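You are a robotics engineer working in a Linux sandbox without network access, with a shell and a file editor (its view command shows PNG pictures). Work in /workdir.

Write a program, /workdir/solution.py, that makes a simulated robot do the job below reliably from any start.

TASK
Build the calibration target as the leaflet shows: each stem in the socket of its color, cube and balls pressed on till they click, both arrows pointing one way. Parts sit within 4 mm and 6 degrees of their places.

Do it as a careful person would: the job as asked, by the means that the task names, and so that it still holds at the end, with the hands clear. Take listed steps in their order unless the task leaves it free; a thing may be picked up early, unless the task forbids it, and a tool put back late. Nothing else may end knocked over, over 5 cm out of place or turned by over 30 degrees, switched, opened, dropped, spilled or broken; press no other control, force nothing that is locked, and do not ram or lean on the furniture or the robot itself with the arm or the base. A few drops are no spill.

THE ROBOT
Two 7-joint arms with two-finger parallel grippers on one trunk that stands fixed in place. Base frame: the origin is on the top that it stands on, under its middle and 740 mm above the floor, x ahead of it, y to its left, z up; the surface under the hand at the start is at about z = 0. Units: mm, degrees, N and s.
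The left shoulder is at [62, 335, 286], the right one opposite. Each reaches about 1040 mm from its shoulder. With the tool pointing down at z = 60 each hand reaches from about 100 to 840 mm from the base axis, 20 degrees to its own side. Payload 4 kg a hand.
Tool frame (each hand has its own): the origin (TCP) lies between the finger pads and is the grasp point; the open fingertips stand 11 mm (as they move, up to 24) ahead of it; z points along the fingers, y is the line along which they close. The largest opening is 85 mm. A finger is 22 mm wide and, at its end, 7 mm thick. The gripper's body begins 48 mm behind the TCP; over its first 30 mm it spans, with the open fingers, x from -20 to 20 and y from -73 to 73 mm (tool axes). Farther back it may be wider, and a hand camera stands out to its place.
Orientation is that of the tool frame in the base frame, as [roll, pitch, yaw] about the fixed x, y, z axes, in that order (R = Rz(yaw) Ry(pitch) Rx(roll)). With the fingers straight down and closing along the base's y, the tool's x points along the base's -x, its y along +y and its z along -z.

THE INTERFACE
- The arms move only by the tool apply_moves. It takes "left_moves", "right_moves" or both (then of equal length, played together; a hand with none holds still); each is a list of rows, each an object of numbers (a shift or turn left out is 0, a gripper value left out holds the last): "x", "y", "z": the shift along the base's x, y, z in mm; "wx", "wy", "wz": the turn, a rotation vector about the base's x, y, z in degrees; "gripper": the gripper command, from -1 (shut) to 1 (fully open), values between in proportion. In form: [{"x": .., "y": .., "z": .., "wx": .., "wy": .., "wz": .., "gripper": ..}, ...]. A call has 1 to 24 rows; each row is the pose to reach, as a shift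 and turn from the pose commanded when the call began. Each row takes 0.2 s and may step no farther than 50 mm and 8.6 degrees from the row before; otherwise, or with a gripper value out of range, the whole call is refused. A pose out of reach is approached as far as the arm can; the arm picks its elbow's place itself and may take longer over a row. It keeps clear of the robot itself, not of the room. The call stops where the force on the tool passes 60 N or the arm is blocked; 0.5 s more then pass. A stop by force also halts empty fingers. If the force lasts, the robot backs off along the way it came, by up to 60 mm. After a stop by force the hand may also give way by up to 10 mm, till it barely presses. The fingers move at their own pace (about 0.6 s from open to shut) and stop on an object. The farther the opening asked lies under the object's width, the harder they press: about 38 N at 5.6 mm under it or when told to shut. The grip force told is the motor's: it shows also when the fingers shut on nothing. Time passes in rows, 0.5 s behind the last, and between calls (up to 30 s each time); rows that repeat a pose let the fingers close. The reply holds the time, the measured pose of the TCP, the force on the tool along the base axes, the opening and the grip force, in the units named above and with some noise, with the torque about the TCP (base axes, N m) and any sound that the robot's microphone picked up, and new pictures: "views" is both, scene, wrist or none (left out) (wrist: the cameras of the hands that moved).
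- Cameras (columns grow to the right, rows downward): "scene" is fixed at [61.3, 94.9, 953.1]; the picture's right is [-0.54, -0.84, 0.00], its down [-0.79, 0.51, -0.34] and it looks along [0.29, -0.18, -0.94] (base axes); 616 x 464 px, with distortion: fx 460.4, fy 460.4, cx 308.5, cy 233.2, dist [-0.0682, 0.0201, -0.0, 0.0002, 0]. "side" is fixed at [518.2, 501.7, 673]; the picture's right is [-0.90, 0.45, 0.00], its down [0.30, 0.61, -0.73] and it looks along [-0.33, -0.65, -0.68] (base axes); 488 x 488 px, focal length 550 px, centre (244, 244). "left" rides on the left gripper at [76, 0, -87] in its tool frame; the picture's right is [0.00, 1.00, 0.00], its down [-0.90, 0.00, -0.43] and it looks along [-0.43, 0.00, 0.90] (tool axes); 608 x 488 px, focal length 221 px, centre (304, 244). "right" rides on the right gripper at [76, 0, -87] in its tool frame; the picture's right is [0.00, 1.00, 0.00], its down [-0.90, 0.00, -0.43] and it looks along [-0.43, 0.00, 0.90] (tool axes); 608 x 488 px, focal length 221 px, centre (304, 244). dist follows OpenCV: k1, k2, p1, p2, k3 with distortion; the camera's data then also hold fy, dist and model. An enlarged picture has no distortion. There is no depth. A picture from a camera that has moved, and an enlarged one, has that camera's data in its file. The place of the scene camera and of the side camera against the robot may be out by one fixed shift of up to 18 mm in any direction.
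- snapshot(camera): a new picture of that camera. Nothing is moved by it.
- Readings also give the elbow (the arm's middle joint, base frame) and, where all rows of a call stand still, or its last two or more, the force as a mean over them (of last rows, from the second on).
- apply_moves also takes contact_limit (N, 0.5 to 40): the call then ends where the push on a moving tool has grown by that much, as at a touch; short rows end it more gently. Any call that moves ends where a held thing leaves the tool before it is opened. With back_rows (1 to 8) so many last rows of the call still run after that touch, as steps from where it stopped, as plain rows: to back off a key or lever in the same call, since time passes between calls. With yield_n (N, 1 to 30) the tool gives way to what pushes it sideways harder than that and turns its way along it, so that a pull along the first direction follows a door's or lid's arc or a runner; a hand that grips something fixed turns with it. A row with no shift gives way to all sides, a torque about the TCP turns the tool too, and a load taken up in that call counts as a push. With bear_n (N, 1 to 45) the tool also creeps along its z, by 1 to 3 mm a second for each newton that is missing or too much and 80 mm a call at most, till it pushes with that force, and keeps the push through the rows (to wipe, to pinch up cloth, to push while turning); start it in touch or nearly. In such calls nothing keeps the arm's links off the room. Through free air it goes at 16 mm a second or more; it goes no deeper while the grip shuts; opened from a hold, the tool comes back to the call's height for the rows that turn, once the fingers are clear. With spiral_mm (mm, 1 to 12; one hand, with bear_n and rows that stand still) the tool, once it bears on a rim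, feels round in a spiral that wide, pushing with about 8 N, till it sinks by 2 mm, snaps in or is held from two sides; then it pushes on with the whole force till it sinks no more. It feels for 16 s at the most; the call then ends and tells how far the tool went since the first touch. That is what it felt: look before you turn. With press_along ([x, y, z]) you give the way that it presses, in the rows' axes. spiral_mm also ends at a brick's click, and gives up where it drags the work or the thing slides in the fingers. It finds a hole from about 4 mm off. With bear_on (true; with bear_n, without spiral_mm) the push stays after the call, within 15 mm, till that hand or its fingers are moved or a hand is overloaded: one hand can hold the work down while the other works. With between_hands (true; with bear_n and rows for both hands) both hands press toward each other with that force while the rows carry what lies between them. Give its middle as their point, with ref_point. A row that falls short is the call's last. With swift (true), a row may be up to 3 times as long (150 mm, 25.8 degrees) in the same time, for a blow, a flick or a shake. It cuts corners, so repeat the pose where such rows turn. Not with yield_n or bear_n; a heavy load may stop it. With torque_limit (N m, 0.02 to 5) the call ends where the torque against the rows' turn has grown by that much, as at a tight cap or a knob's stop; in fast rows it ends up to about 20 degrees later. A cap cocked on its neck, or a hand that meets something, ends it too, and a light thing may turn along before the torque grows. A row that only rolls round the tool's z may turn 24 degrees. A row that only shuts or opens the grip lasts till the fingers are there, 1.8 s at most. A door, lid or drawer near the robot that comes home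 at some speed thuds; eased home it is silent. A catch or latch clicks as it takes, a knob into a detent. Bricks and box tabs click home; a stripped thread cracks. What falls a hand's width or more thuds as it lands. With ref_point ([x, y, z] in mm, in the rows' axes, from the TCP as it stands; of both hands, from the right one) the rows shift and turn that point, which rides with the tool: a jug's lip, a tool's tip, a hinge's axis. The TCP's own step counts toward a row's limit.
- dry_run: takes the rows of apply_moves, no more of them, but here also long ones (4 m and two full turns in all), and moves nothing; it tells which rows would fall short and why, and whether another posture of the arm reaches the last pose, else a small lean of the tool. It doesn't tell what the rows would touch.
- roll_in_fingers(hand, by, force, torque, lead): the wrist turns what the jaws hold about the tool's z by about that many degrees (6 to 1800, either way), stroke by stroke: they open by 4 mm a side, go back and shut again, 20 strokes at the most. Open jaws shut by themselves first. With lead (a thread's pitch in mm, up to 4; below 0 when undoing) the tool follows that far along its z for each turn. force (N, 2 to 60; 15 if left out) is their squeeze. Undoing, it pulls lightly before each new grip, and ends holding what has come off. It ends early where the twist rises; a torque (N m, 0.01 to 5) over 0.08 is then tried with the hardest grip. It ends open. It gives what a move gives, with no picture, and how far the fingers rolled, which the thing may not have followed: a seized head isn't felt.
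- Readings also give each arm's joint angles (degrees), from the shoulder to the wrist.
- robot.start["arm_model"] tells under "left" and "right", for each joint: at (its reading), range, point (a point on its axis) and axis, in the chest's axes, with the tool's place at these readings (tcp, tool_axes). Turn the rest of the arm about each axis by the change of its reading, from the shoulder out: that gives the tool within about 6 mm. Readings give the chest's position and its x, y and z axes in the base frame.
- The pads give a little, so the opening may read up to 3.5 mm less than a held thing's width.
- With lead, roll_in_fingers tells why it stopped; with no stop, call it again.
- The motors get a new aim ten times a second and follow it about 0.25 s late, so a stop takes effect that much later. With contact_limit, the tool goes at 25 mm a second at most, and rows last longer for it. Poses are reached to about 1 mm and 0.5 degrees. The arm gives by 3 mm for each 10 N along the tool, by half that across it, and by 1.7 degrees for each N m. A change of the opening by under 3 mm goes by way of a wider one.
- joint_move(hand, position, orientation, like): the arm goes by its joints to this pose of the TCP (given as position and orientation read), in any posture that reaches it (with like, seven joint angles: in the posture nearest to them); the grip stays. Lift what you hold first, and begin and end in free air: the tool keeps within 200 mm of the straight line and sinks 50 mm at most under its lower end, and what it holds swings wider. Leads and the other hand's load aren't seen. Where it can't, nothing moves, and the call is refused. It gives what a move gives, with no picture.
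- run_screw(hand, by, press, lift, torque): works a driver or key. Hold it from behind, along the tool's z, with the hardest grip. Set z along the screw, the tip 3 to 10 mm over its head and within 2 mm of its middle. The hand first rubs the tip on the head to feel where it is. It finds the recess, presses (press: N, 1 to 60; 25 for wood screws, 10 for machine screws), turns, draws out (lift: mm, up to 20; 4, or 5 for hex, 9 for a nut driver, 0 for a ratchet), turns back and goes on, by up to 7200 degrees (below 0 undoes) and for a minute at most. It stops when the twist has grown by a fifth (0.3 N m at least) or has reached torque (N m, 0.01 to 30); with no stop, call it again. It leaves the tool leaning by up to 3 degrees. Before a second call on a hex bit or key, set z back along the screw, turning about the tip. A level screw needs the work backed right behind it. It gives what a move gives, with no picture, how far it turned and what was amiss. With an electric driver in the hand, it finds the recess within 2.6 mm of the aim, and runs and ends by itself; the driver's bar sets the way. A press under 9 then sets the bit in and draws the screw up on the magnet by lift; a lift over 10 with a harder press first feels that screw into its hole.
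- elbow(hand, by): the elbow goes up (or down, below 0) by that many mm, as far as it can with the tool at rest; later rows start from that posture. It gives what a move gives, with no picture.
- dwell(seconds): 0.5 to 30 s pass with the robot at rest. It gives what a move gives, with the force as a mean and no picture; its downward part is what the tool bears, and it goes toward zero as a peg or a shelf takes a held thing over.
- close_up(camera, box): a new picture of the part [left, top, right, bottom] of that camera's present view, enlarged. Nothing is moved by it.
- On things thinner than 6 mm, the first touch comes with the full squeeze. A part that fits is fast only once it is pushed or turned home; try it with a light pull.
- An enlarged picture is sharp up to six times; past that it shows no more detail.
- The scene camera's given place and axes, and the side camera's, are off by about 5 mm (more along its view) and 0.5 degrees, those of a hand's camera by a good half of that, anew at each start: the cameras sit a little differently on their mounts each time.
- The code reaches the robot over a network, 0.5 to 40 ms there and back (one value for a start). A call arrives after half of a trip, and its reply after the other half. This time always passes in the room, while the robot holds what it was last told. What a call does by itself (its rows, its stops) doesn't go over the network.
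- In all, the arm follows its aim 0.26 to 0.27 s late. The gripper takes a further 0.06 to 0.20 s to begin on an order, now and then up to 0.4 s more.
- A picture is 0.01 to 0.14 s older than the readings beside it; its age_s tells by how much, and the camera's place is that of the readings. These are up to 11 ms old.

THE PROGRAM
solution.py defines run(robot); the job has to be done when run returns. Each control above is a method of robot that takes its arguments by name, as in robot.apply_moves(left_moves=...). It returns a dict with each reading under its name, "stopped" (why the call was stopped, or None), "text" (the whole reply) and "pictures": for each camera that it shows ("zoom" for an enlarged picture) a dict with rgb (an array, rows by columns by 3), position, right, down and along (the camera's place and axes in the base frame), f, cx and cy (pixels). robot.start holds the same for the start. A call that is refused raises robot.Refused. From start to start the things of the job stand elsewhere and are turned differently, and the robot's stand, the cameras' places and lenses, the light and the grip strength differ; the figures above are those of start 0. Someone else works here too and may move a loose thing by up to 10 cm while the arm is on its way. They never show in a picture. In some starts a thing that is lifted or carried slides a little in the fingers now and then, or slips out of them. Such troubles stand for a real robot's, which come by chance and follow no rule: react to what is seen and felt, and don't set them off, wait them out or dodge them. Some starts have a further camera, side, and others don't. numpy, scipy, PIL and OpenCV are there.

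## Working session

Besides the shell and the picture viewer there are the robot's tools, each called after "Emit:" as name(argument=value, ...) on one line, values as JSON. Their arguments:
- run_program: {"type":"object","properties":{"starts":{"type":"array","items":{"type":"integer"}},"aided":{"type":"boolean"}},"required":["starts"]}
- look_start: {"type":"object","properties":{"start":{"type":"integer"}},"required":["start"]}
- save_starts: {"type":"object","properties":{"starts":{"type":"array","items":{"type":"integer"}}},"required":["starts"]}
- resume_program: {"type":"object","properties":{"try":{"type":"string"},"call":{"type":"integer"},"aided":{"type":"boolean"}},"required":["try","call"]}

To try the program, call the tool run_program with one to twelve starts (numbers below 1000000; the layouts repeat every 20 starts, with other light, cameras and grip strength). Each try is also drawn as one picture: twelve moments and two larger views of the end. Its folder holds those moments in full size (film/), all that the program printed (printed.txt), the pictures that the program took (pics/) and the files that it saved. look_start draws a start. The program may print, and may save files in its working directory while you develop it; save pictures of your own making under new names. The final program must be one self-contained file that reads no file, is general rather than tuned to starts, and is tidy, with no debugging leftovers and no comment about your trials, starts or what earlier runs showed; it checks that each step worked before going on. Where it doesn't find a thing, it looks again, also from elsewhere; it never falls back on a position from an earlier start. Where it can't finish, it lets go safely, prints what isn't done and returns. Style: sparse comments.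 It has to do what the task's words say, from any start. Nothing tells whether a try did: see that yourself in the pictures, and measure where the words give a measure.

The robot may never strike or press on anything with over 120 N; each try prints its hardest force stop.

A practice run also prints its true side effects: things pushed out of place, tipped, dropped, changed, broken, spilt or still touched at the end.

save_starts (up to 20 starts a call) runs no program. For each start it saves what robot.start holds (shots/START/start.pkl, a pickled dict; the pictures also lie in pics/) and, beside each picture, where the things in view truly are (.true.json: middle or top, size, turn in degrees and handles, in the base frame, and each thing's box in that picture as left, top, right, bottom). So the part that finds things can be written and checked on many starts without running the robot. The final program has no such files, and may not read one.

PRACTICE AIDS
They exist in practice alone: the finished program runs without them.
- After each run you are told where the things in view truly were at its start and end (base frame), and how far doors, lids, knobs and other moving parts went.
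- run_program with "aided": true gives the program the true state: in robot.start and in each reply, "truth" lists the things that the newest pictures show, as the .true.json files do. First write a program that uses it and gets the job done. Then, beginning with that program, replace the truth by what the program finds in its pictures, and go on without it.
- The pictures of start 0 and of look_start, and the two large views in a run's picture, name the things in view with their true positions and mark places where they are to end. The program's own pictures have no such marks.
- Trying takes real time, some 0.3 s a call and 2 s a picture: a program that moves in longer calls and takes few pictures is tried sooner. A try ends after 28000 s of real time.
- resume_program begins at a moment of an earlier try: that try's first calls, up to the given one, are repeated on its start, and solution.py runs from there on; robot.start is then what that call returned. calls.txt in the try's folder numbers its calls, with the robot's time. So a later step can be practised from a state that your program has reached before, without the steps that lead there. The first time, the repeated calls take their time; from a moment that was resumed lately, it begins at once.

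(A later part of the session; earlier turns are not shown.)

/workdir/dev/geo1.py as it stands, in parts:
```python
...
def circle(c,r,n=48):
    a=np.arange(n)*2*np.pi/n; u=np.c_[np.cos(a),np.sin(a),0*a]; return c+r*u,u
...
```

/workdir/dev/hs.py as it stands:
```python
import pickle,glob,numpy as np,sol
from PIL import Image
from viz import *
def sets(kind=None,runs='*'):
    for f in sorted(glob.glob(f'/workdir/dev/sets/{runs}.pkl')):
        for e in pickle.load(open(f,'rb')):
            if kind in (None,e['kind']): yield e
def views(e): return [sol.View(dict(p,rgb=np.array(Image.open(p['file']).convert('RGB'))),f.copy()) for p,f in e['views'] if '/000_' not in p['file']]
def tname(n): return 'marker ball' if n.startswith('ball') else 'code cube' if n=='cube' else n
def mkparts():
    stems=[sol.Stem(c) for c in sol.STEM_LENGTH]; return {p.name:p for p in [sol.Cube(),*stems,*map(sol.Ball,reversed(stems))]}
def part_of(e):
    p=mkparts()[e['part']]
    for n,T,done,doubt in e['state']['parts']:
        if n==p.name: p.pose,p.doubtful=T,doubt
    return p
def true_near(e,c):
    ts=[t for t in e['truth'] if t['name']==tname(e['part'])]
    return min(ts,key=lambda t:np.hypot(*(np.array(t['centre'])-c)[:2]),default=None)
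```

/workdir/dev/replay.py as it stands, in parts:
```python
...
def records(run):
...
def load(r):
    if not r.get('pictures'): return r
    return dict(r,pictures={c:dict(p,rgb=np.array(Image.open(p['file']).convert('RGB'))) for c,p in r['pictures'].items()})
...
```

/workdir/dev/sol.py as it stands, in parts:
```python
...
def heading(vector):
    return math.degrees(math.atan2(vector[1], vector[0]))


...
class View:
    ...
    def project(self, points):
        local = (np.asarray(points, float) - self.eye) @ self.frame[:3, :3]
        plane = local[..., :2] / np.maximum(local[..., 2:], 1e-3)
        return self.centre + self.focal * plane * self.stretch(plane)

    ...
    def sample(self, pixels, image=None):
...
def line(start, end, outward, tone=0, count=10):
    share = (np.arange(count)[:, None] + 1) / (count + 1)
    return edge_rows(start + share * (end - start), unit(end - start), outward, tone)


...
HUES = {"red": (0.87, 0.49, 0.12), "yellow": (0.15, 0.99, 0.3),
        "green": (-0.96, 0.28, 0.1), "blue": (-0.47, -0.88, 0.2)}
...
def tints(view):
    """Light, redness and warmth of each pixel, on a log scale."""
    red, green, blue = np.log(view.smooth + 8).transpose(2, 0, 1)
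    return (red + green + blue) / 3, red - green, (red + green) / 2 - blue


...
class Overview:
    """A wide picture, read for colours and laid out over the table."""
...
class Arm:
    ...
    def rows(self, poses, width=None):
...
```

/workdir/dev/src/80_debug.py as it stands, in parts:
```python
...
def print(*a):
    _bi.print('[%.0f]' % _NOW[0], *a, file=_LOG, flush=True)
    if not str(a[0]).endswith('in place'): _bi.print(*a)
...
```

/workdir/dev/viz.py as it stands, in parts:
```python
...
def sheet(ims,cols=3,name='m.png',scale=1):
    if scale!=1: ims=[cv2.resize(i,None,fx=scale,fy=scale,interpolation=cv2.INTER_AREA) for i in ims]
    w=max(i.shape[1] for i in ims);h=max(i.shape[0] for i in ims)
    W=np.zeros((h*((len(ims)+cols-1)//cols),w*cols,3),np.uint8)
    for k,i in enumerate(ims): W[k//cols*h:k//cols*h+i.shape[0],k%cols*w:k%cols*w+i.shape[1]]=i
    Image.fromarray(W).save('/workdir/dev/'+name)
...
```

Emit:
run_program(starts=[40,41,42,43,44,45,46,47,48,49], aided=true)

```text
start 40: the program ran to its end; ended at 416 s after 369 calls; force stops 0; side effects: none; picture: runs/020_start40/film.png
truly, at the start (base frame, mm): target base middle [332.0, -90.0, 23.0], turned 33.0 degrees; green stem middle [338.0, 229.0, 58.0], turned -69.0 degrees; red stem middle [356.0, 183.0, 38.0], turned -69.0 degrees; blue stem middle [374.0, 136.0, 68.0], turned -69.0 degrees; yellow stem middle [392.0, 89.0, 48.0], turned -69.0 degrees; marker ball middle [201.0, -347.0, 16.0], turned -8.0 degrees; marker ball middle [369.0, -338.0, 16.0], turned -156.0 degrees; marker ball middle [390.0, -247.0, 16.0], turned -121.0 degrees; marker ball middle [112.0, -90.0, 16.0], turned -86.0 degrees; code cube middle [351.0, -485.0, 20.0], turned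 -131.0 degrees; leaflet middle [572.0, -111.0, 133.0], turned -89.0 degrees; stem holder middle [365.0, 159.0, 11.0], turned -69.0 degrees; pen pot middle [555.0, 300.0, 49.0], turned -90.0 degrees; notebook middle [555.0, -520.0, 7.0], turned -96.0 degrees
truly, at the end (base frame, mm): target base middle [332.0, -90.0, 23.0], turned 33.0 degrees; green stem middle [342.0, -21.0, 68.0], turned -65.0 degrees; red stem middle [307.0, -154.0, 48.0], turned -65.0 degrees; blue stem middle [264.0, -78.0, 78.0], turned -80.0 degrees; yellow stem middle [401.0, -85.0, 58.0], turned -80.0 degrees; marker ball middle [307.0, -154.0, 88.0], turned -3.0 degrees; marker ball middle [401.0, -85.0, 108.0], turned -153.0 degrees; marker ball middle [342.0, -21.0, 128.0], turned -116.0 degrees; marker ball middle [264.0, -78.0, 148.0], turned -83.0 degrees; code cube middle [332.0, -90.0, 54.0], turned 34.0 degrees; pen pot middle [555.0, 300.0, 49.0], turned -90.0 degrees; notebook middle [555.0, -520.0, 7.0], turned -96.0 degrees; leaflet middle [572.0, -111.0, 133.0], turned -89.0 degrees; stem holder middle [365.0, 159.0, 11.0], turned -69.0 degrees
ball on the blue stem: the fingers closed to 0 mm
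ball on the blue stem: it is not where it was
The target is built.
real seconds 390

start 41: the program ran to its end; ended at 349 s after 303 calls; force stops 0; side effects: none; picture: runs/020_start41/film.png
truly, at the start (base frame, mm): target base middle [326.0, 16.0, 23.0], turned 1.0 degrees; green stem middle [248.0, 303.0, 58.0], turned -111.0 degrees; red stem middle [230.0, 257.0, 38.0], turned -111.0 degrees; blue stem middle [212.0, 210.0, 68.0], turned -111.0 degrees; yellow stem middle [194.0, 163.0, 48.0], turned -111.0 degrees; marker ball middle [193.0, 59.0, 16.0], turned -74.0 degrees; marker ball middle [111.0, -88.0, 16.0], turned 92.0 degrees; marker ball middle [145.0, -242.0, 16.0], turned 68.0 degrees; marker ball middle [401.0, -110.0, 16.0], turned 98.0 degrees; code cube middle [324.0, -193.0, 20.0], turned -124.0 degrees; leaflet middle [555.0, 101.0, 133.0], turned -85.0 degrees; pen pot middle [555.0, 400.0, 49.0], turned -90.0 degrees; stem holder middle [221.0, 233.0, 11.0], turned -111.0 degrees
truly, at the end (base frame, mm): target base middle [326.0, 16.0, 23.0], turned 1.0 degrees; green stem middle [371.0, 69.0, 68.0], turned -98.0 degrees; red stem middle [270.0, -25.0, 48.0], turned -140.0 degrees; blue stem middle [275.0, 63.0, 78.0], turned -110.0 degrees; yellow stem middle [386.0, -17.0, 58.0], turned -110.0 degrees; marker ball middle [386.0, -17.0, 108.0], turned -73.0 degrees; marker ball middle [275.0, 63.0, 148.0], turned 92.0 degrees; marker ball middle [270.0, -25.0, 88.0], turned 69.0 degrees; marker ball middle [371.0, 69.0, 128.0], turned 99.0 degrees; code cube middle [326.0, 16.0, 54.0], turned 1.0 degrees; pen pot middle [555.0, 400.0, 49.0], turned -90.0 degrees; notebook middle [555.0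, -420.0, 7.0], turned -96.0 degrees; leaflet middle [555.0, 101.0, 133.0], turned -85.0 degrees; stem holder middle [221.0, 233.0, 11.0], turned -111.0 degrees
The target is built.
real seconds 351

start 42: the program ran to its end; ended at 485 s after 503 calls; force stops 0; side effects: none; picture: runs/020_start42/film.png
truly, at the start (base frame, mm): target base middle [230.0, 87.0, 23.0], turned 149.0 degrees; green stem middle [483.0, 280.0, 58.0], turned -124.0 degrees; red stem middle [455.0, 238.0, 38.0], turned -124.0 degrees; blue stem middle [428.0, 197.0, 68.0], turned -124.0 degrees; yellow stem middle [400.0, 155.0, 48.0], turned -124.0 degrees; marker ball middle [439.0, 41.0, 16.0], turned -92.0 degrees; marker ball middle [175.0, -265.0, 16.0], turned 19.0 degrees; marker ball middle [177.0, -87.0, 16.0], turned 123.0 degrees; marker ball middle [191.0, -156.0, 16.0], turned -116.0 degrees; code cube middle [137.0, -208.0, 20.0], turned -149.0 degrees; leaflet middle [493.0, -169.0, 133.0], turned -138.0 degrees; stem holder middle [442.0, 218.0, 11.0], turned -124.0 degrees
truly, at the end (base frame, mm): target base middle [230.0, 87.0, 23.0], turned 149.0 degrees; green stem middle [164.0, 67.0, 68.0], turned -139.0 degrees; red stem middle [299.0, 93.0, 48.0], turned -125.0 degrees; blue stem middle [248.0, 20.0, 78.0], turned -125.0 degrees; yellow stem middle [197.0, 147.0, 58.0], turned -125.0 degrees; marker ball middle [248.0, 20.0, 148.0], turned -93.0 degrees; marker ball middle [299.0, 93.0, 88.0], turned 18.0 degrees; marker ball middle [164.0, 67.0, 128.0], turned 85.0 degrees; marker ball middle [197.0, 147.0, 108.0], turned -130.0 degrees; code cube middle [230.0, 87.0, 54.0], turned 149.0 degrees; leaflet middle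 [493.0, -169.0, 133.0], turned -138.0 degrees; stem holder middle [442.0, 218.0, 11.0], turned -123.0 degrees; notebook middle [202.0, -442.0, 7.0], turned -141.0 degrees
ball on the red stem: the left arm was stopped: stopped in row 6 (left hand): the held thing left the tool; the commanded pose is now the measured one
ball on the green stem: it is not seen standing where it was expected
The target is built.
real seconds 459

start 43: the program ran to its end; ended at 436 s after 382 calls; force stops 0; side effects: none; picture: runs/020_start43/film.png
truly, at the start (base frame, mm): target base middle [202.0, 10.0, 23.0], turned 102.0 degrees; green stem middle [200.0, 360.0, 58.0], turned -103.0 degrees; red stem middle [188.0, 311.0, 38.0], turned -103.0 degrees; blue stem middle [177.0, 263.0, 68.0], turned -103.0 degrees; yellow stem middle [165.0, 214.0, 48.0], turned -103.0 degrees; marker ball middle [136.0, -224.0, 16.0], turned 71.0 degrees; marker ball middle [357.0, -235.0, 16.0], turned -32.0 degrees; marker ball middle [348.0, -34.0, 16.0], turned -33.0 degrees; marker ball middle [359.0, -291.0, 16.0], turned -77.0 degrees; code cube middle [199.0, -237.0, 20.0], turned -141.0 degrees; leaflet middle [511.0, -6.0, 133.0], turned -91.0 degrees; pen pot middle [505.0, 400.0, 49.0], turned -90.0 degrees; notebook middle [505.0, -420.0, 7.0], turned -96.0 degrees; stem holder middle [183.0, 287.0, 11.0], turned -103.0 degrees
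truly, at the end (base frame, mm): target base middle [202.0, 10.0, 23.0], turned 102.0 degrees; green stem middle [141.0, 44.0, 68.0], turned -106.0 degrees; red stem middle [252.0, -37.0, 48.0], turned -107.0 degrees; blue stem middle [165.0, -49.0, 78.0], turned -107.0 degrees; yellow stem middle [223.0, 75.0, 58.0], turned -107.0 degrees; marker ball middle [252.0, -37.0, 88.0], turned 66.0 degrees; marker ball middle [141.0, 44.0, 128.0], turned -36.0 degrees; marker ball middle [165.0, -49.0, 148.0], turned -36.0 degrees; marker ball middle [223.0, 75.0, 108.0], turned -80.0 degrees; code cube middle [202.0, 10.0, 54.0], turned 102.0 degrees; pen pot middle [505.0, 400.0, 49.0], turned -90.0 degrees; notebook middle [505.0, -420.0, 7.0], turned -96.0 degrees; stem holder middle [183.0, 287.0, 11.0], turned -103.0 degrees
ball on the red stem: the fingers closed to 0 mm
ball on the red stem: it is not where it was
The target is built.
real seconds 365

start 44: the program ran to its end; ended at 360 s after 313 calls; force stops 0; side effects: none; picture: runs/020_start44/film.png
truly, at the start (base frame, mm): target base middle [223.0, -65.0, 23.0], turned -82.0 degrees; green stem middle [181.0, 240.0, 58.0], turned -60.0 degrees; red stem middle [206.0, 197.0, 38.0], turned -60.0 degrees; blue stem middle [231.0, 154.0, 68.0], turned -60.0 degrees; yellow stem middle [256.0, 110.0, 48.0], turned -60.0 degrees; marker ball middle [14.0, -127.0, 16.0], turned -32.0 degrees; marker ball middle [82.0, 7.0, 16.0], turned 57.0 degrees; marker ball middle [328.0, -281.0, 16.0], turned -91.0 degrees; marker ball middle [273.0, -202.0, 16.0], turned 44.0 degrees; code cube middle [194.0, -276.0, 20.0], turned 100.0 degrees; leaflet middle [450.0, -6.0, 133.0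], turned -89.0 degrees; pen pot middle [455.0, 350.0, 49.0], turned -90.0 degrees; stem holder middle [219.0, 175.0, 11.0], turned -60.0 degrees; notebook middle [455.0, -470.0, 7.0], turned -96.0 degrees
truly, at the end (base frame, mm): target base middle [223.0, -65.0, 23.0], turned -82.0 degrees; green stem middle [281.0, -103.0, 68.0], turned -67.0 degrees; red stem middle [176.0, -16.0, 48.0], turned -51.0 degrees; blue stem middle [264.0, -9.0, 78.0], turned -79.0 degrees; yellow stem middle [198.0, -129.0, 58.0], turned -63.0 degrees; marker ball middle [281.0, -103.0, 128.0], turned -39.0 degrees; marker ball middle [264.0, -9.0, 148.0], turned 64.0 degrees; marker ball middle [198.0, -129.0, 108.0], turned -115.0 degrees; marker ball middle [176.0, -16.0, 88.0], turned 37.0 degrees; code cube middle [223.0, -65.0, 54.0], turned -82.0 degrees; pen pot middle [455.0, 350.0, 49.0], turned -90.0 degrees; notebook middle [455.0, -470.0, 7.0], turned -96.0 degrees
The target is built.
real seconds 340

start 45: the program ran to its end; ended at 313 s after 291 calls; force stops 0; side effects: none; picture: runs/020_start45/film.png
truly, at the start (base frame, mm): target base middle [330.0, -57.0, 23.0], turned 72.0 degrees; green stem middle [212.0, 267.0, 58.0], turned -51.0 degrees; red stem middle [243.0, 228.0, 38.0], turned -51.0 degrees; blue stem middle [274.0, 189.0, 68.0], turned -51.0 degrees; yellow stem middle [305.0, 150.0, 48.0], turned -51.0 degrees; marker ball middle [313.0, -247.0, 16.0], turned -135.0 degrees; marker ball middle [440.0, -292.0, 16.0], turned -52.0 degrees; marker ball middle [362.0, -242.0, 16.0], turned -7.0 degrees; marker ball middle [398.0, -425.0, 16.0], turned 79.0 degrees; code cube middle [306.0, -445.0, 20.0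], turned 74.0 degrees; leaflet middle [616.0, -81.0, 133.0], turned -93.0 degrees; notebook middle [605.0, -470.0, 7.0], turned -96.0 degrees; stem holder middle [258.0, 209.0, 11.0], turned -51.0 degrees; pen pot middle [605.0, 350.0, 49.0], turned -90.0 degrees
truly, at the end (base frame, mm): target base middle [330.0, -57.0, 23.0], turned 72.0 degrees; green stem middle [295.0, 2.0, 68.0], turned -55.0 degrees; red stem middle [351.0, -123.0, 48.0], turned -55.0 degrees; blue stem middle [269.0, -90.0, 78.0], turned -54.0 degrees; yellow stem middle [381.0, -11.0, 58.0], turned -55.0 degrees; marker ball middle [351.0, -123.0, 88.0], turned -138.0 degrees; marker ball middle [295.0, 2.0, 128.0], turned -55.0 degrees; marker ball middle [381.0, -11.0, 108.0], turned -9.0 degrees; marker ball middle [269.0, -90.0, 148.0], turned 76.0 degrees; code cube middle [330.0, -57.0, 54.0], turned 72.0 degrees; pen pot middle [605.0, 350.0, 49.0], turned -90.0 degrees; notebook middle [605.0, -470.0, 7.0], turned -96.0 degrees; stem holder middle [258.0, 209.0, 11.0], turned -52.0 degrees
The target is built.
real seconds 321

start 46: the program ran to its end; ended at 517 s after 343 calls; force stops 0; side effects: none; picture: runs/020_start46/film.png
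truly, at the start (base frame, mm): target base middle [281.0, -50.0, 23.0], turned 91.0 degrees; green stem middle [238.0, 260.0, 58.0], turned -112.0 degrees; red stem middle [219.0, 213.0, 38.0], turned -112.0 degrees; blue stem middle [200.0, 167.0, 68.0], turned -112.0 degrees; yellow stem middle [181.0, 121.0, 48.0], turned -112.0 degrees; marker ball middle [139.0, -58.0, 16.0], turned 69.0 degrees; marker ball middle [68.0, -180.0, 16.0], turned -163.0 degrees; marker ball middle [319.0, -294.0, 16.0], turned 82.0 degrees; marker ball middle [486.0, -284.0, 16.0], turned 127.0 degrees; code cube middle [390.0, -222.0, 20.0], turned -164.0 degrees; leaflet middle [560.0, 66.0, 133.0], turned -92.0 degrees; notebook middle [555.0, -420.0, 7.0], turned -96.0 degrees; stem holder middle [209.0, 190.0, 11.0], turned -112.0 degrees; pen pot middle [555.0, 400.0, 49.0], turned -90.0 degrees
truly, at the end (base frame, mm): target base middle [281.0, -50.0, 23.0], turned 91.0 degrees; green stem middle [238.0, 260.0, 58.0], turned -112.0 degrees; red stem middle [219.0, 213.0, 38.0], turned -112.0 degrees; blue stem middle [200.0, 167.0, 68.0], turned -112.0 degrees; yellow stem middle [181.0, 121.0, 48.0], turned -112.0 degrees; marker ball middle [139.0, -58.0, 16.0], turned 69.0 degrees; marker ball middle [68.0, -180.0, 16.0], turned -163.0 degrees; marker ball middle [319.0, -294.0, 16.0], turned 82.0 degrees; marker ball middle [486.0, -284.0, 16.0], turned 127.0 degrees; code cube middle [281.0, -50.0, 54.0], turned 91.0 degrees; pen pot middle [555.0, 400.0, 49.0], turned -90.0 degrees; notebook middle [555.0, -420.0, 7.0], turned -96.0 degrees
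blue stem: it is not seen
blue stem: it is not seen
blue stem: it is not seen
blue stem: it is not seen
blue stem: it is not seen
blue stem: it is not seen
blue stem: it is not seen
blue stem: it is not seen
blue stem: it is not where it was expected
blue stem: it is not seen
blue stem: it is not seen
blue stem: it is not seen
blue stem: it is not seen
blue stem: it is not seen
blue stem: it is not where it was expected
blue stem: it is not seen
blue stem: it is not seen
blue stem: it is not seen
Not done: blue stem, green stem, yellow stem, red stem, ball on the red stem, ball on the yellow stem, ball on the green stem, ball on the blue stem
real seconds 422

start 47: the program ran to its end; ended at 388 s after 360 calls; force stops 0; side effects: none; picture: runs/020_start47/film.png
truly, at the start (base frame, mm): target base middle [358.0, 10.0, 23.0], turned -167.0 degrees; green stem middle [263.0, 334.0, 58.0], turned -100.0 degrees; red stem middle [255.0, 285.0, 38.0], turned -100.0 degrees; blue stem middle [247.0, 236.0, 68.0], turned -100.0 degrees; yellow stem middle [238.0, 186.0, 48.0], turned -100.0 degrees; marker ball middle [266.0, -133.0, 16.0], turned -12.0 degrees; marker ball middle [216.0, -248.0, 16.0], turned 106.0 degrees; marker ball middle [385.0, -135.0, 16.0], turned 123.0 degrees; marker ball middle [326.0, -251.0, 16.0], turned -100.0 degrees; code cube middle [448.0, -229.0, 20.0], turned -58.0 degrees; leaflet middle [612.0, -13.0, 133.0], turned -88.0 degrees; pen pot middle [605.0, 400.0, 49.0], turned -90.0 degrees; stem holder middle [251.0, 260.0, 11.0], turned -100.0 degrees; notebook middle [605.0, -420.0, 7.0], turned -96.0 degrees
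truly, at the end (base frame, mm): target base middle [358.0, 10.0, 23.0], turned -167.0 degrees; green stem middle [325.0, -51.0, 68.0], turned -101.0 degrees; red stem middle [403.0, 62.0, 48.0], turned -101.0 degrees; blue stem middle [418.0, -25.0, 78.0], turned -72.0 degrees; yellow stem middle [292.0, 29.0, 58.0], turned -101.0 degrees; marker ball middle [403.0, 62.0, 88.0], turned -14.0 degrees; marker ball middle [325.0, -51.0, 128.0], turned 104.0 degrees; marker ball middle [292.0, 29.0, 108.0], turned 121.0 degrees; marker ball middle [418.0, -25.0, 148.0], turned -103.0 degrees; code cube middle [358.0, 10.0, 54.0], turned -166.0 degrees; pen pot middle [605.0, 400.0, 49.0], turned -90.0 degrees; notebook middle [605.0, -420.0, 7.0], turned -96.0 degrees; stem holder middle [251.0, 261.0, 11.0], turned -99.0 degrees
The target is built.
real seconds 351

start 48: the program ran to its end; ended at 407 s after 356 calls; force stops 0; side effects: none; picture: runs/020_start48/film.png
truly, at the start (base frame, mm): target base middle [181.0, 57.0, 23.0], turned 162.0 degrees; green stem middle [268.0, 395.0, 58.0], turned -104.0 degrees; red stem middle [256.0, 346.0, 38.0], turned -104.0 degrees; blue stem middle [243.0, 298.0, 68.0], turned -104.0 degrees; yellow stem middle [231.0, 249.0, 48.0], turned -104.0 degrees; marker ball middle [424.0, -204.0, 16.0], turned -155.0 degrees; marker ball middle [221.0, -130.0, 16.0], turned -173.0 degrees; marker ball middle [172.0, -248.0, 16.0], turned 9.0 degrees; marker ball middle [323.0, -153.0, 16.0], turned -119.0 degrees; code cube middle [46.0, -187.0, 20.0], turned 58.0 degrees; leaflet middle [473.0, 62.0, 133.0], turned -89.0 degrees; pen pot middle [505.0, 450.0, 49.0], turned -90.0 degrees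; stem holder middle [250.0, 322.0, 11.0], turned -104.0 degrees
truly, at the end (base frame, mm): target base middle [181.0, 57.0, 23.0], turned 162.0 degrees; green stem middle [121.0, 21.0, 68.0], turned -107.0 degrees; red stem middle [246.0, 78.0, 48.0], turned -122.0 degrees; blue stem middle [214.0, -3.0, 78.0], turned -107.0 degrees; yellow stem middle [134.0, 108.0, 58.0], turned -105.0 degrees; marker ball middle [214.0, -3.0, 148.0], turned -158.0 degrees; marker ball middle [246.0, 78.0, 88.0], turned -176.0 degrees; marker ball middle [121.0, 21.0, 128.0], turned -22.0 degrees; marker ball middle [134.0, 108.0, 108.0], turned -106.0 degrees; code cube middle [181.0, 57.0, 54.0], turned 162.0 degrees; pen pot middle [505.0, 450.0, 49.0], turned -90.0 degrees; notebook middle [505.0, -370.0, 7.0], turned -96.0 degrees; stem holder middle [249.0, 322.0, 11.0], turned -104.0 degrees; leaflet middle [473.0, 62.0, 133.0], turned -89.0 degrees
The target is built.
real seconds 359

start 49: the program ran to its end; ended at 335 s after 312 calls; force stops 0; side effects: none; picture: runs/020_start49/film.png
truly, at the start (base frame, mm): target base middle [328.0, -32.0, 23.0], turned -113.0 degrees; green stem middle [359.0, 339.0, 58.0], turned -90.0 degrees; red stem middle [359.0, 289.0, 38.0], turned -90.0 degrees; blue stem middle [359.0, 239.0, 68.0], turned -90.0 degrees; yellow stem middle [359.0, 189.0, 48.0], turned -90.0 degrees; marker ball middle [144.0, -230.0, 16.0], turned -162.0 degrees; marker ball middle [392.0, -209.0, 16.0], turned -95.0 degrees; marker ball middle [298.0, -272.0, 16.0], turned 108.0 degrees; marker ball middle [108.0, -145.0, 16.0], turned -74.0 degrees; code cube middle [278.0, -206.0, 20.0], turned -1.0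 degrees; leaflet middle [567.0, 14.0, 133.0], turned -92.0 degrees; stem holder middle [359.0, 264.0, 11.0], turned -90.0 degrees; pen pot middle [555.0, 400.0, 49.0], turned -90.0 degrees; notebook middle [555.0, -420.0, 7.0], turned -96.0 degrees
truly, at the end (base frame, mm): target base middle [328.0, -32.0, 23.0], turned -113.0 degrees; green stem middle [358.0, -94.0, 68.0], turned -84.0 degrees; red stem middle [313.0, 35.0, 48.0], turned -84.0 degrees; blue stem middle [392.0, -5.0, 78.0], turned -84.0 degrees; yellow stem middle [273.0, -74.0, 58.0], turned -84.0 degrees; marker ball middle [313.0, 35.0, 88.0], turned -157.0 degrees; marker ball middle [358.0, -94.0, 128.0], turned -88.0 degrees; marker ball middle [273.0, -74.0, 108.0], turned 116.0 degrees; marker ball middle [392.0, -5.0, 148.0], turned -67.0 degrees; code cube middle [328.0, -32.0, 54.0], turned -113.0 degrees; pen pot middle [555.0, 400.0, 49.0], turned -90.0 degrees; stem holder middle [359.0, 265.0, 11.0], turned -90.0 degrees; notebook middle [555.0, -420.0, 7.0], turned -96.0 degrees
The target is built.
real seconds 318
```

```bash
cd /workdir/dev; grep -vE "swing" ../runs/020_start46/log.txt | cut -c1-260 | head -24; ls ../runs/020_start46/pics | head -24 | tr '\n' ' '
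```

```text
  [20] survey base (282.5 -50.0 0.0 y0.0 l0.0) cub(390 -225 0 y15 l0) bluNone greNone yel(180 120 6 y0 l0) red(217.5 210 6 y0 l0) bal(487.5 -285 0 y0 l0) bal(320 -295 0 y0 l0) bal(70 -182.5 0 y0 l0) bal(142.5 -60 0 y0 l0)
  [29] base (280.2 -49.2 -0.0 y1.0 l0.0) True sup [0.64]
  [36] calib right [ 1.9 -0.1 -4.3 -0.1 -0.1  0.6] (281.1 -50.0 -0.0 y0.2 l0.0) 0.94
  [47] base (281.8 -50.5 0.0 y0.8 l0.0) True sup [0.82]
  [54] calib left [-1.2 -1.   2.9 -0.   0.2  0.4] (281.4 -49.8 0.0 y0.5 l0.0) 0.96
  [59] plan cube right (390.0 -225.0 32.0 y105.0 l0.0) height 303 1 goal (281.4 -49.8 34.0 y0.5 l0.0)
  [63] inspect (389.2 -221.6 -0.0 y105.3 l0.0) sup [0.98, 0.99, 0.99, 0.76, 0.75, 0.98] TRUE (array([ 0.8, -0.4,  0. ]), 0)
  [63] plan cube right (389.2 -221.6 32.0 y105.3 l0.0) height 97 1 goal (281.4 -49.8 34.0 y0.5 l0.0)
  [71] held moved [ 0.  -0.  -0.1] [-0.1 -0.2  0.1] sup [0.99, 0.99, 0.9, 0.51, 0.48] TRUE (array([-0. , -0.1, -0.7]), 0)
  [71] fetched [-0.4  0.   0.  -0.  -0.  -0.3] sup [0.9, 0.51, 0.48] w 39.9 TRUE (array([ 0.3,  0.6, 25. ]), 0)
  [76] base (281.7 -49.7 -0.0 y0.3 l0.0) True sup [0.58]
  [77] held moved [ 0. -0. -0.] [-0.  -0.1  0. ] sup [0.99, 0.99, 0.81, 0.99, 0.77] TRUE (array([ 0.1,  0.9, -0.5]), 0)
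  [77] align (281.3 -49.9 66.1 y0.6 l0.2) change [-0.1  0.1 -0.   0.  -0.1 -0. ] sup [0.58]
  [81] right (281.4 -49.5 76.6 y0.5 l0.2) F [ 0.1 -1.2  0.2] w 39.9 ['TOUCH']
  [81] press False [ 0.1  0.4 10.5  0.   0.1 -0.1]
  [82] held moved [0.5 0.  0.2] [ 0.  -0.2 -0. ] sup [0.99, 0.99, 0.99, 0.72, 0.9] TRUE (array([0.3, 0.5, 1.1]), 0)
  [82] align (280.7 -50.0 65.3 y0.6 l0.3) change [-0.6 -0.1 -0.8 -0.  -0.2  0. ] sup [0.58]
  [87] right (281.1 -50.0 66.1 y0.5 l0.4) F [0.8 1.2 0.9] w 39.9 ['heard: snap', 'TOUCH']
  [87] press True [ 0.4 -0.   0.8  0.1 -0.  -0.1]
  [90] seated True 0.99 [-0.2 -0.   0.3 -0.   0.1 -0.2]
[90] cube: in place
  [105] assign blue stem False  TRUE ([200.0, 167.0, 68.0], 0)
  [105] survey base (281.7 -49.7 -0.0 y0.3 l0.0) bluNone greNone yel(182.5 122.5 6 y0 l0) red(220 212.5 6 y0 l0) bal(487.5 -285 0 y0 l0) bal(320 -295 0 y0 l0) bal(67.5 -180 0 y0 l0) bal(140 -57.5 0 y0 l0)
[105] blue stem: it is not seen
000_left.json 000_left.png 000_right.json 000_right.png 000_scene.json 000_scene.png 000_side.json 000_side.png 006_scene.json 006_scene.png 009_left.json 009_left.png 015_right.json 015_right.png 020_right.json 020_right.png 021_zoom.json 021_zoom.png 025_zoom.json 025_zoom.png 028_zoom.json 028_zoom.png 037_left.json 037_left.png 
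```

```bash
cd /workdir/dev; for n in 40 43; do grep -B4 -A6 "fingers closed" ../runs/020_start$n/log.txt | cut -c1-200; echo; done
```

```text
[343] ball on the green stem: in place
  [348] plan ball on the blue stem left (107.5 -95.0 27.5 y-90.0 l0.0) height 303 1 goal (264.1 -78.0 132.0 y3.6 l0.0)
  [353] inspect (111.9 -90.2 -0.0 y-0.0 l0.0) sup [0.9, 0.56, 0.96, 0.96, 0.34, 0.33] TRUE (array([0.1, 0.2, 0.5]), 0)
  [353] plan ball on the blue stem left (111.9 -90.2 27.5 y-90.0 l0.0) height 92 1 goal (264.1 -78.0 132.0 y3.6 l0.0)
[362] ball on the blue stem: the fingers closed to 0 mm
  [365] plan ball on the blue stem left (111.9 -90.2 27.5 y-60.0 l0.0) height 92 1 goal (264.1 -78.0 132.0 y-26.4 l0.0)
[368] ball on the blue stem: it is not where it was
  [385] assign ball on the blue stem [172.5 -60. ]  TRUE ([174.0, -56.0, 16.0], 0)
  [385] survey base (332.3 -90.3 0.0 y-56.4 l0.0) bal(172.5 -60 0 y0 l0)
  [385] plan ball on the blue stem right (172.5 -60.0 27.5 y15.0 l0.0) height 293 1 goal (264.1 -78.0 132.0 y3.6 l0.0)
  [392] inspect (174.6 -55.8 0.0 y-0.0 l0.0) sup [0.9, 0.88, 0.97, 0.97, 0.33, 0.25] TRUE (array([-0.6, -0.2,  0.5]), 0)

[230] red stem: in place
  [235] plan ball on the red stem left (137.5 -220.0 27.5 y-60.0 l0.0) height 149 3 goal (252.6 -36.8 72.0 y-33.5 l0.0)
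  [247] inspect (136.3 -223.4 0.0 y-0.0 l0.0) sup [0.73, 0.81, 0.8, 0.45, 0.8, 0.32] TRUE (array([-0.3, -0.6,  0.5]), 0)
  [247] plan ball on the red stem left (136.3 -223.4 27.5 y-60.0 l0.0) height 93 1 goal (252.6 -36.8 72.0 y-3.5 l0.0)
[254] ball on the red stem: the fingers closed to 0 mm
  [257] plan ball on the red stem left (136.3 -223.4 27.5 y-30.0 l0.0) height 93 1 goal (252.6 -36.8 72.0 y-33.5 l0.0)
[259] ball on the red stem: it is not where it was
  [282] assign ball on the red stem [ 200.  -272.5]  TRUE ([203.0, -270.0, 16.0], 0) ([357.0, -235.0, 16.0], 0) ([348.0, -34.0, 16.0], 0) ([359.0, -291.0, 16.0], 0)
  [282] survey base (202.2 10.1 -0.0 y11.5 l0.0) bal(200 -272.5 0 y0 l0) bal(355 -292.5 0 y0 l0) bal(355 -237.5 0 y0 l0) bal(347.5 -37.5 0 y0 l0)
  [288] plan ball on the red stem left (200.0 -272.5 27.5 y-90.0 l0.0) height 303 1 goal (252.6 -36.8 72.0 y-3.5 l0.0)
  [295] inspect (203.0 -270.2 0.0 y-0.0 l0.0) sup [0.83, 0.56, 0.98, 0.98, 0.32, 0.98] TRUE (array([0. , 0.2, 0.5]), 0)
```

```bash
cd /workdir/dev; cat > t20.py <<'EOF'
from viz import *
import json,sys
d=sys.argv[1]; ims=[]
for n in sys.argv[2:]:
    j=json.load(open(f'/workdir/runs/{d}/pics/{n}.json')); im=np.array(Image.open(f'/workdir/runs/{d}/pics/{n}.png').convert('RGB')); ims.append(im)
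sheet(ims,3)
EOF
python3 t20.py 020_start46 006_scene 009_left 015_right; cat ../runs/020_start46/pics/009_left.json | head -c 600
```

```text
{"position": [466.1, 169.7, 456.9], "right": [0.0012, -1.0, 0.0039], "down": [-0.9038, 0.0005, 0.4279], "along": [-0.4279, -0.0041, -0.9038], "f": 220.7, "cx": 304.0, "cy": 244.0, "age_s": 0.021}
```

View /workdir/dev/m.png

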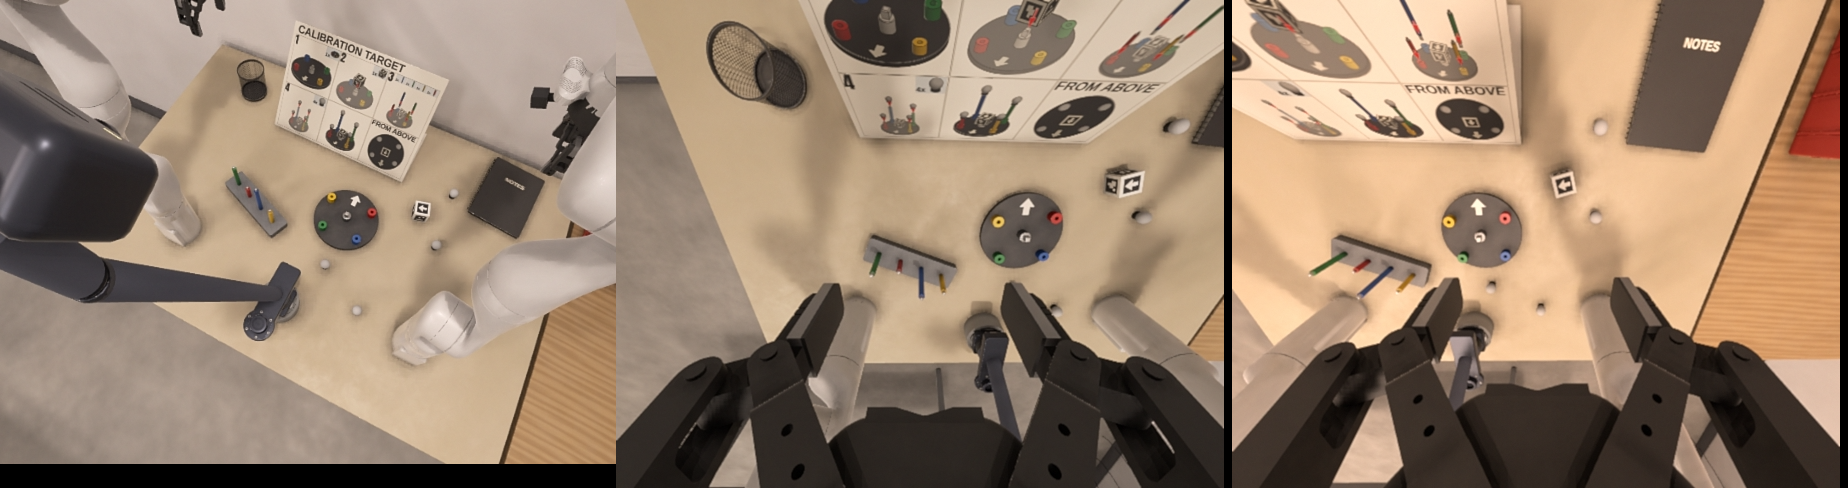

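```bash
cd /workdir/dev; cat > first.py <<'EOF'
"""first survey pictures (scene,left,right) + truth of each recorded run -> sets/first.dat"""
import glob,pickle,numpy as np
from replay import records
out={}
for d in sorted(glob.glob('/workdir/runs/0[1-9][0-9]_*')):
    n=int(d.split('start')[1])
    try: _,recs=records(d)
    except Exception as e: continue
    pics=[]; truth={}
    for name,kw,r in recs[1:]:
        if name=='snapshot' and isinstance(r,dict):
            pics+=list(r['pictures'].values())
            for t in r.get('truth',[]): truth[(t['name'],tuple(np.round(np.array(t['centre'])/6)))]=t
            if len(pics)==3: break
    if len(pics)==3 and 'scene' in pics[0]['file'] and 'right' in pics[2]['file'] and truth: out[n]=(pics,list(truth.values()))
pickle.dump(out,open('/workdir/dev/sets/first.dat','wb')); print(sorted(out))
EOF
python3 first.py; cat > t21.py <<'EOF'
from hs import *
F=pickle.load(open('sets/first.dat','rb')); rows=[]
for n,(pics,truth) in sorted(F.items()):
    for k,p in enumerate(pics):
        v=View(dict(p,rgb=np.array(Image.open(p['file']).convert('RGB')))); l,r,w=tints(v); o=Overview(v)
        m=o.table>.9; bare=np.array([np.median(l[m]),np.median(r[m]),np.median(w[m])])
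        for c,(x,y,fl) in HUES.items():
            t=[t for t in truth if t['name']==c+' stem']
            if not t: continue
            pts=np.array(t[0]['centre'])+np.linspace(-10,15,6)[:,None]*Z; u=v.project(pts)
            off=np.stack(np.meshgrid(np.arange(-8,9),np.arange(-8,9)),-1).reshape(-1,2)
            S=v.sample(u[None]+off[:,None],np.dstack([l,r,w])).mean(1); d=S[:,1:]-bare[1:]*.6
            i=np.argmax(x*d[:,0]+y*d[:,1]-2*np.abs(x*d[:,1]-y*d[:,0])); rows.append((n,k,list(HUES).index(c),*bare,*S[i]))
R=np.array(rows); np.save('sets/hues.npy',R)
B=R[R[:,2]==0]; print('table redness',np.percentile(B[:,4],[0,10,50,90,100]),'warmth',np.percentile(B[:,5],[0,10,50,90,100])); print(B[B[:,0]==46][:,3:6])
im=np.full((700,1400,3),255,np.uint8); col=[(255,0,0),(200,170,0),(0,160,0),(0,0,255)]
for j in (0,1):
    cv2.line(im,(j*700+300,0),(j*700+300,700),(0,0,0)); cv2.line(im,(j*700,420),(j*700+700,420),(0,0,0))
    for r in R:
        q=r[7:9]-j*(r[4:6]-np.median(B[:,4:6],0)); cv2.circle(im,(int(j*700+300+q[0]*280),int(420-q[1]*280)),6 if r[0]==46 else 2,col[int(r[2])],-1)
        if j==0: cv2.circle(im,(int(300+r[4]*280),int(420-r[5]*280)),2,(120,120,120),-1)
    for (x,y,fl),c in zip(HUES.values(),col): cv2.line(im,(int(j*700+300+x*fl*280),int(420-y*fl*280)),(int(j*700+300+x*280),int(420-y*280)),c,1)
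Image.fromarray(im).save('m.png')
EOF
python3 t21.py
```

```text
Traceback (most recent call last):
  File "/workdir/dev/first.py", line 15, in <module>
    if len(pics)==3 and 'scene' in pics[0]['file'] and 'right' in pics[2]['file'] and truth: out[n]=(pics,list(truth.values()))
                        ^^^^^^^^^^^^^^^^^^^^^^^^^^
TypeError: argument of type 'NoneType' is not iterable
Traceback (most recent call last):
  File "/workdir/dev/t21.py", line 2, in <module>
    F=pickle.load(open('sets/first.dat','rb')); rows=[]
                  ~~~~^^^^^^^^^^^^^^^^^^^^^^^
FileNotFoundError: [Errno 2] No such file or directory: 'sets/first.dat'
```

View /workdir/dev/m.png

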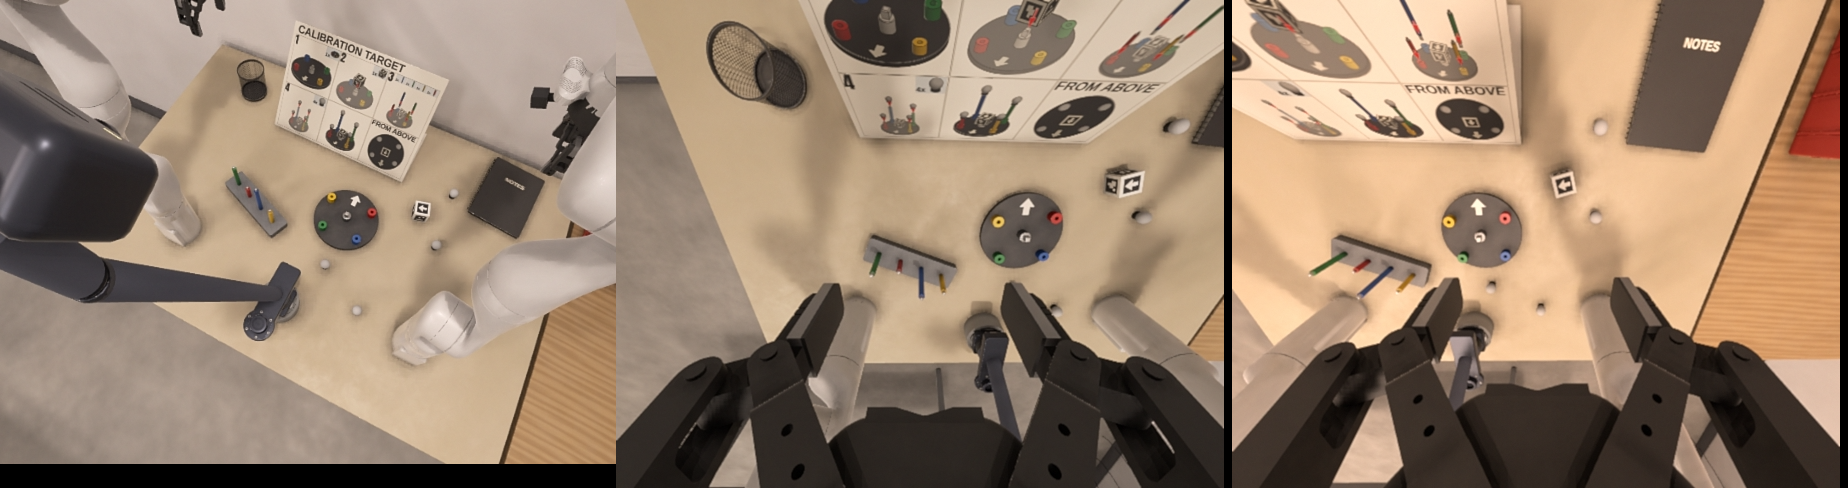

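```bash
cd /workdir/dev; sed -i "s/if len(pics)==3 and 'scene'/if len(pics)==3 and all(p['file'] for p in pics) and 'scene'/" first.py; python3 first.py && python3 t21.py
```

```text
[2, 3, 4, 5, 6, 7, 8, 9, 10, 11, 12, 13, 14, 15, 16, 17, 18, 19, 20, 25, 27, 30, 32, 34, 35, 38, 40, 41, 42, 43, 44, 45, 46, 47, 48, 49]
table redness [-0.04  0.03  0.07  0.1   0.2 ] warmth [0.07 0.12 0.17 0.22 0.35]
[[5.16 0.13 0.25]
 [5.12 0.14 0.28]
 [5.27 0.2  0.35]]
```

View /workdir/dev/m.png

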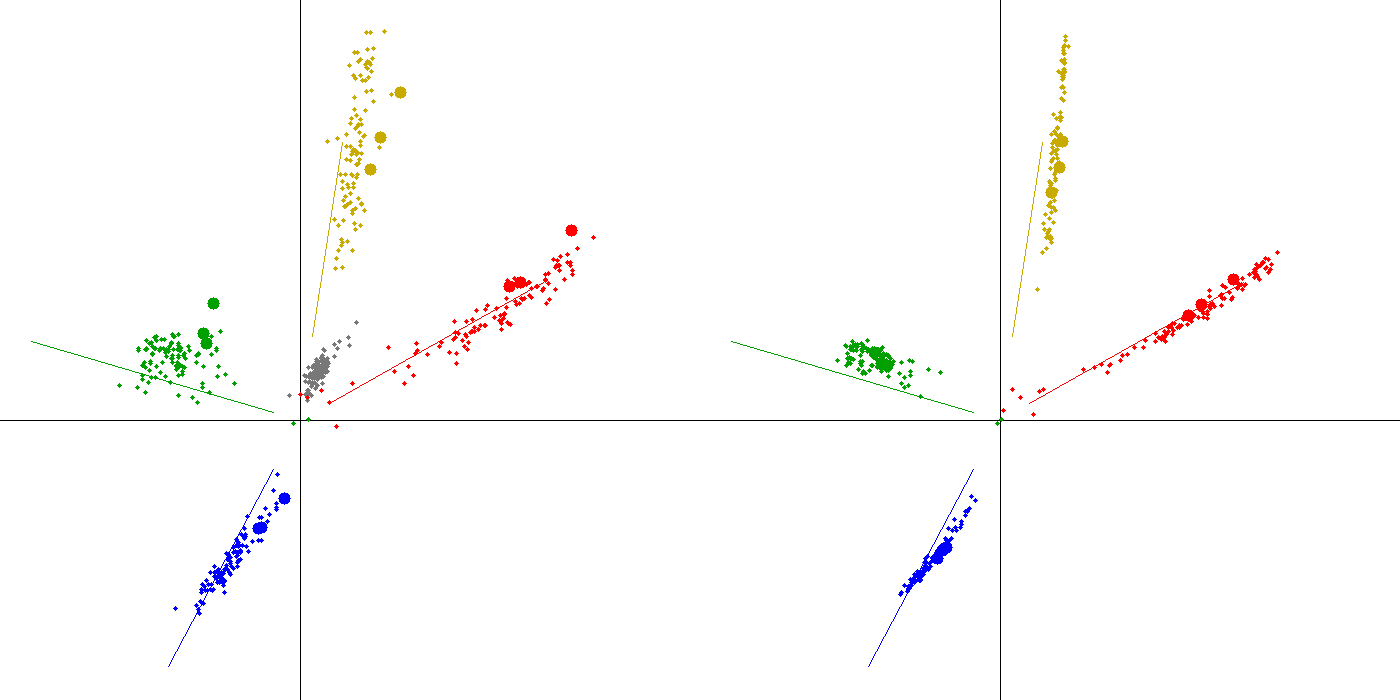

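```bash
cd /workdir/dev; cat > t22.py <<'EOF'
from hs import *
from replay import records
for run in ('020_start46','020_start42'):
    _,recs=records('/workdir/runs/'+run); out={}
    for name,kw,r in recs[:260]:
        if name in('snapshot','start'):
            for c,p in r['pictures'].items():
                v=View(dict(p,rgb=np.array(Image.open(p['file']).convert('RGB')))); l,rr,w=tints(v); m=Overview(v).table>.9
                out.setdefault(c,[]).append('%.2f/%.2f/%.2f'%(np.median(l[m]),np.median(rr[m]),np.median(w[m])))
    for c in out: print(run,c,*out[c][:9])
R=np.load('sets/hues.npy'); 
for i,c in enumerate(HUES):
    q=R[R[:,2]==i]; d=q[:,7:9]-q[:,4:6]+(0.07,0.17); d=d[np.hypot(*d.T)>.25]; a=np.degrees(np.arctan2(d[:,1],d[:,0]))
    print(c,'angle',np.percentile(a,[2,50,98]),'len',np.percentile(np.hypot(*d.T),[2,50,98]),'now',round(heading(HUES[c])))
EOF
python3 t22.py
```

```text
020_start46 scene 5.16/0.13/0.25 5.16/0.13/0.25 5.16/0.13/0.25 5.16/0.13/0.25 5.16/0.13/0.25 5.16/0.13/0.25 5.16/0.13/0.25 5.16/0.13/0.25 5.16/0.13/0.25
020_start46 right 5.24/0.21/0.36 5.27/0.20/0.35 5.30/0.20/0.35 5.22/0.20/0.35 5.26/0.20/0.35 5.22/0.20/0.35 5.22/0.20/0.35 5.29/0.20/0.35 5.29/0.20/0.35
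020_start46 left 5.11/0.14/0.28 5.12/0.14/0.28 5.13/0.14/0.28 5.09/0.14/0.28 5.15/0.14/0.27 5.14/0.14/0.27 5.14/0.14/0.28 5.08/0.14/0.28 5.11/0.14/0.28
020_start46 side 5.16/0.10/0.22
020_start42 scene 5.24/-0.04/0.09 5.23/-0.04/0.09 5.22/-0.04/0.09
020_start42 right 5.24/0.04/0.17 5.24/0.04/0.17 5.19/0.04/0.17 5.16/0.04/0.18 5.16/0.04/0.18 5.23/0.04/0.16
020_start42 left 5.22/0.04/0.15 5.23/0.04/0.15 5.13/0.05/0.16 5.06/0.05/0.17 5.11/0.05/0.16 5.13/0.05/0.17 5.23/0.05/0.16 5.12/0.05/0.16 5.22/0.05/0.17
020_start42 side 5.24/0.05/0.17
red angle [25.67 28.41 30.9 ] len [0.42 0.84 1.12] now 29
yellow angle [73.61 78.12 80.13] len [0.64 0.98 1.36] now 81
green angle [146.27 153.48 161.15] len [0.31 0.5  0.61] now 164
blue angle [-119.23 -115.87 -108.71] len [0.34 0.58 0.69] now -118
```

Emit:
save_starts(starts=[100,101,102,103,104,105,106,107,108,109,110,111,112,113,114,115,116,117,118,119])

```text
shots/100: start.pkl, pics/000_scene.true.json, pics/000_right.true.json, pics/000_left.true.json, pics/000_side.true.json
shots/101: start.pkl, pics/000_scene.true.json, pics/000_right.true.json, pics/000_left.true.json, pics/000_side.true.json
shots/102: start.pkl, pics/000_scene.true.json, pics/000_right.true.json, pics/000_left.true.json, pics/000_side.true.json
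shots/103: start.pkl, pics/000_scene.true.json, pics/000_right.true.json, pics/000_left.true.json, pics/000_side.true.json
shots/104: start.pkl, pics/000_scene.true.json, pics/000_right.true.json, pics/000_left.true.json, pics/000_side.true.json
shots/105: start.pkl, pics/000_scene.true.json, pics/000_right.true.json, pics/000_left.true.json, pics/000_side.true.json
shots/106: start.pkl, pics/000_scene.true.json, pics/000_right.true.json, pics/000_left.true.json, pics/000_side.true.json
shots/107: start.pkl, pics/000_scene.true.json, pics/000_right.true.json, pics/000_left.true.json, pics/000_side.true.json
shots/108: start.pkl, pics/000_scene.true.json, pics/000_right.true.json, pics/000_left.true.json, pics/000_side.true.json
shots/109: start.pkl, pics/000_scene.true.json, pics/000_right.true.json, pics/000_left.true.json, pics/000_side.true.json
shots/110: start.pkl, pics/000_scene.true.json, pics/000_right.true.json, pics/000_left.true.json, pics/000_side.true.json
shots/111: start.pkl, pics/000_scene.true.json, pics/000_right.true.json, pics/000_left.true.json, pics/000_side.true.json
shots/112: start.pkl, pics/000_scene.true.json, pics/000_right.true.json, pics/000_left.true.json, pics/000_side.true.json
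shots/113: start.pkl, pics/000_scene.true.json, pics/000_right.true.json, pics/000_left.true.json, pics/000_side.true.json
shots/114: start.pkl, pics/000_scene.true.json, pics/000_right.true.json, pics/000_left.true.json, pics/000_side.true.json
shots/115: start.pkl, pics/000_scene.true.json, pics/000_right.true.json, pics/000_left.true.json, pics/000_side.true.json
shots/116: start.pkl, pics/000_scene.true.json, pics/000_right.true.json, pics/000_left.true.json, pics/000_side.true.json
shots/117: start.pkl, pics/000_scene.true.json, pics/000_right.true.json, pics/000_left.true.json, pics/000_side.true.json
shots/118: start.pkl, pics/000_scene.true.json, pics/000_right.true.json, pics/000_left.true.json, pics/000_side.true.json
shots/119: start.pkl, pics/000_scene.true.json, pics/000_right.true.json, pics/000_left.true.json, pics/000_side.true.json
```

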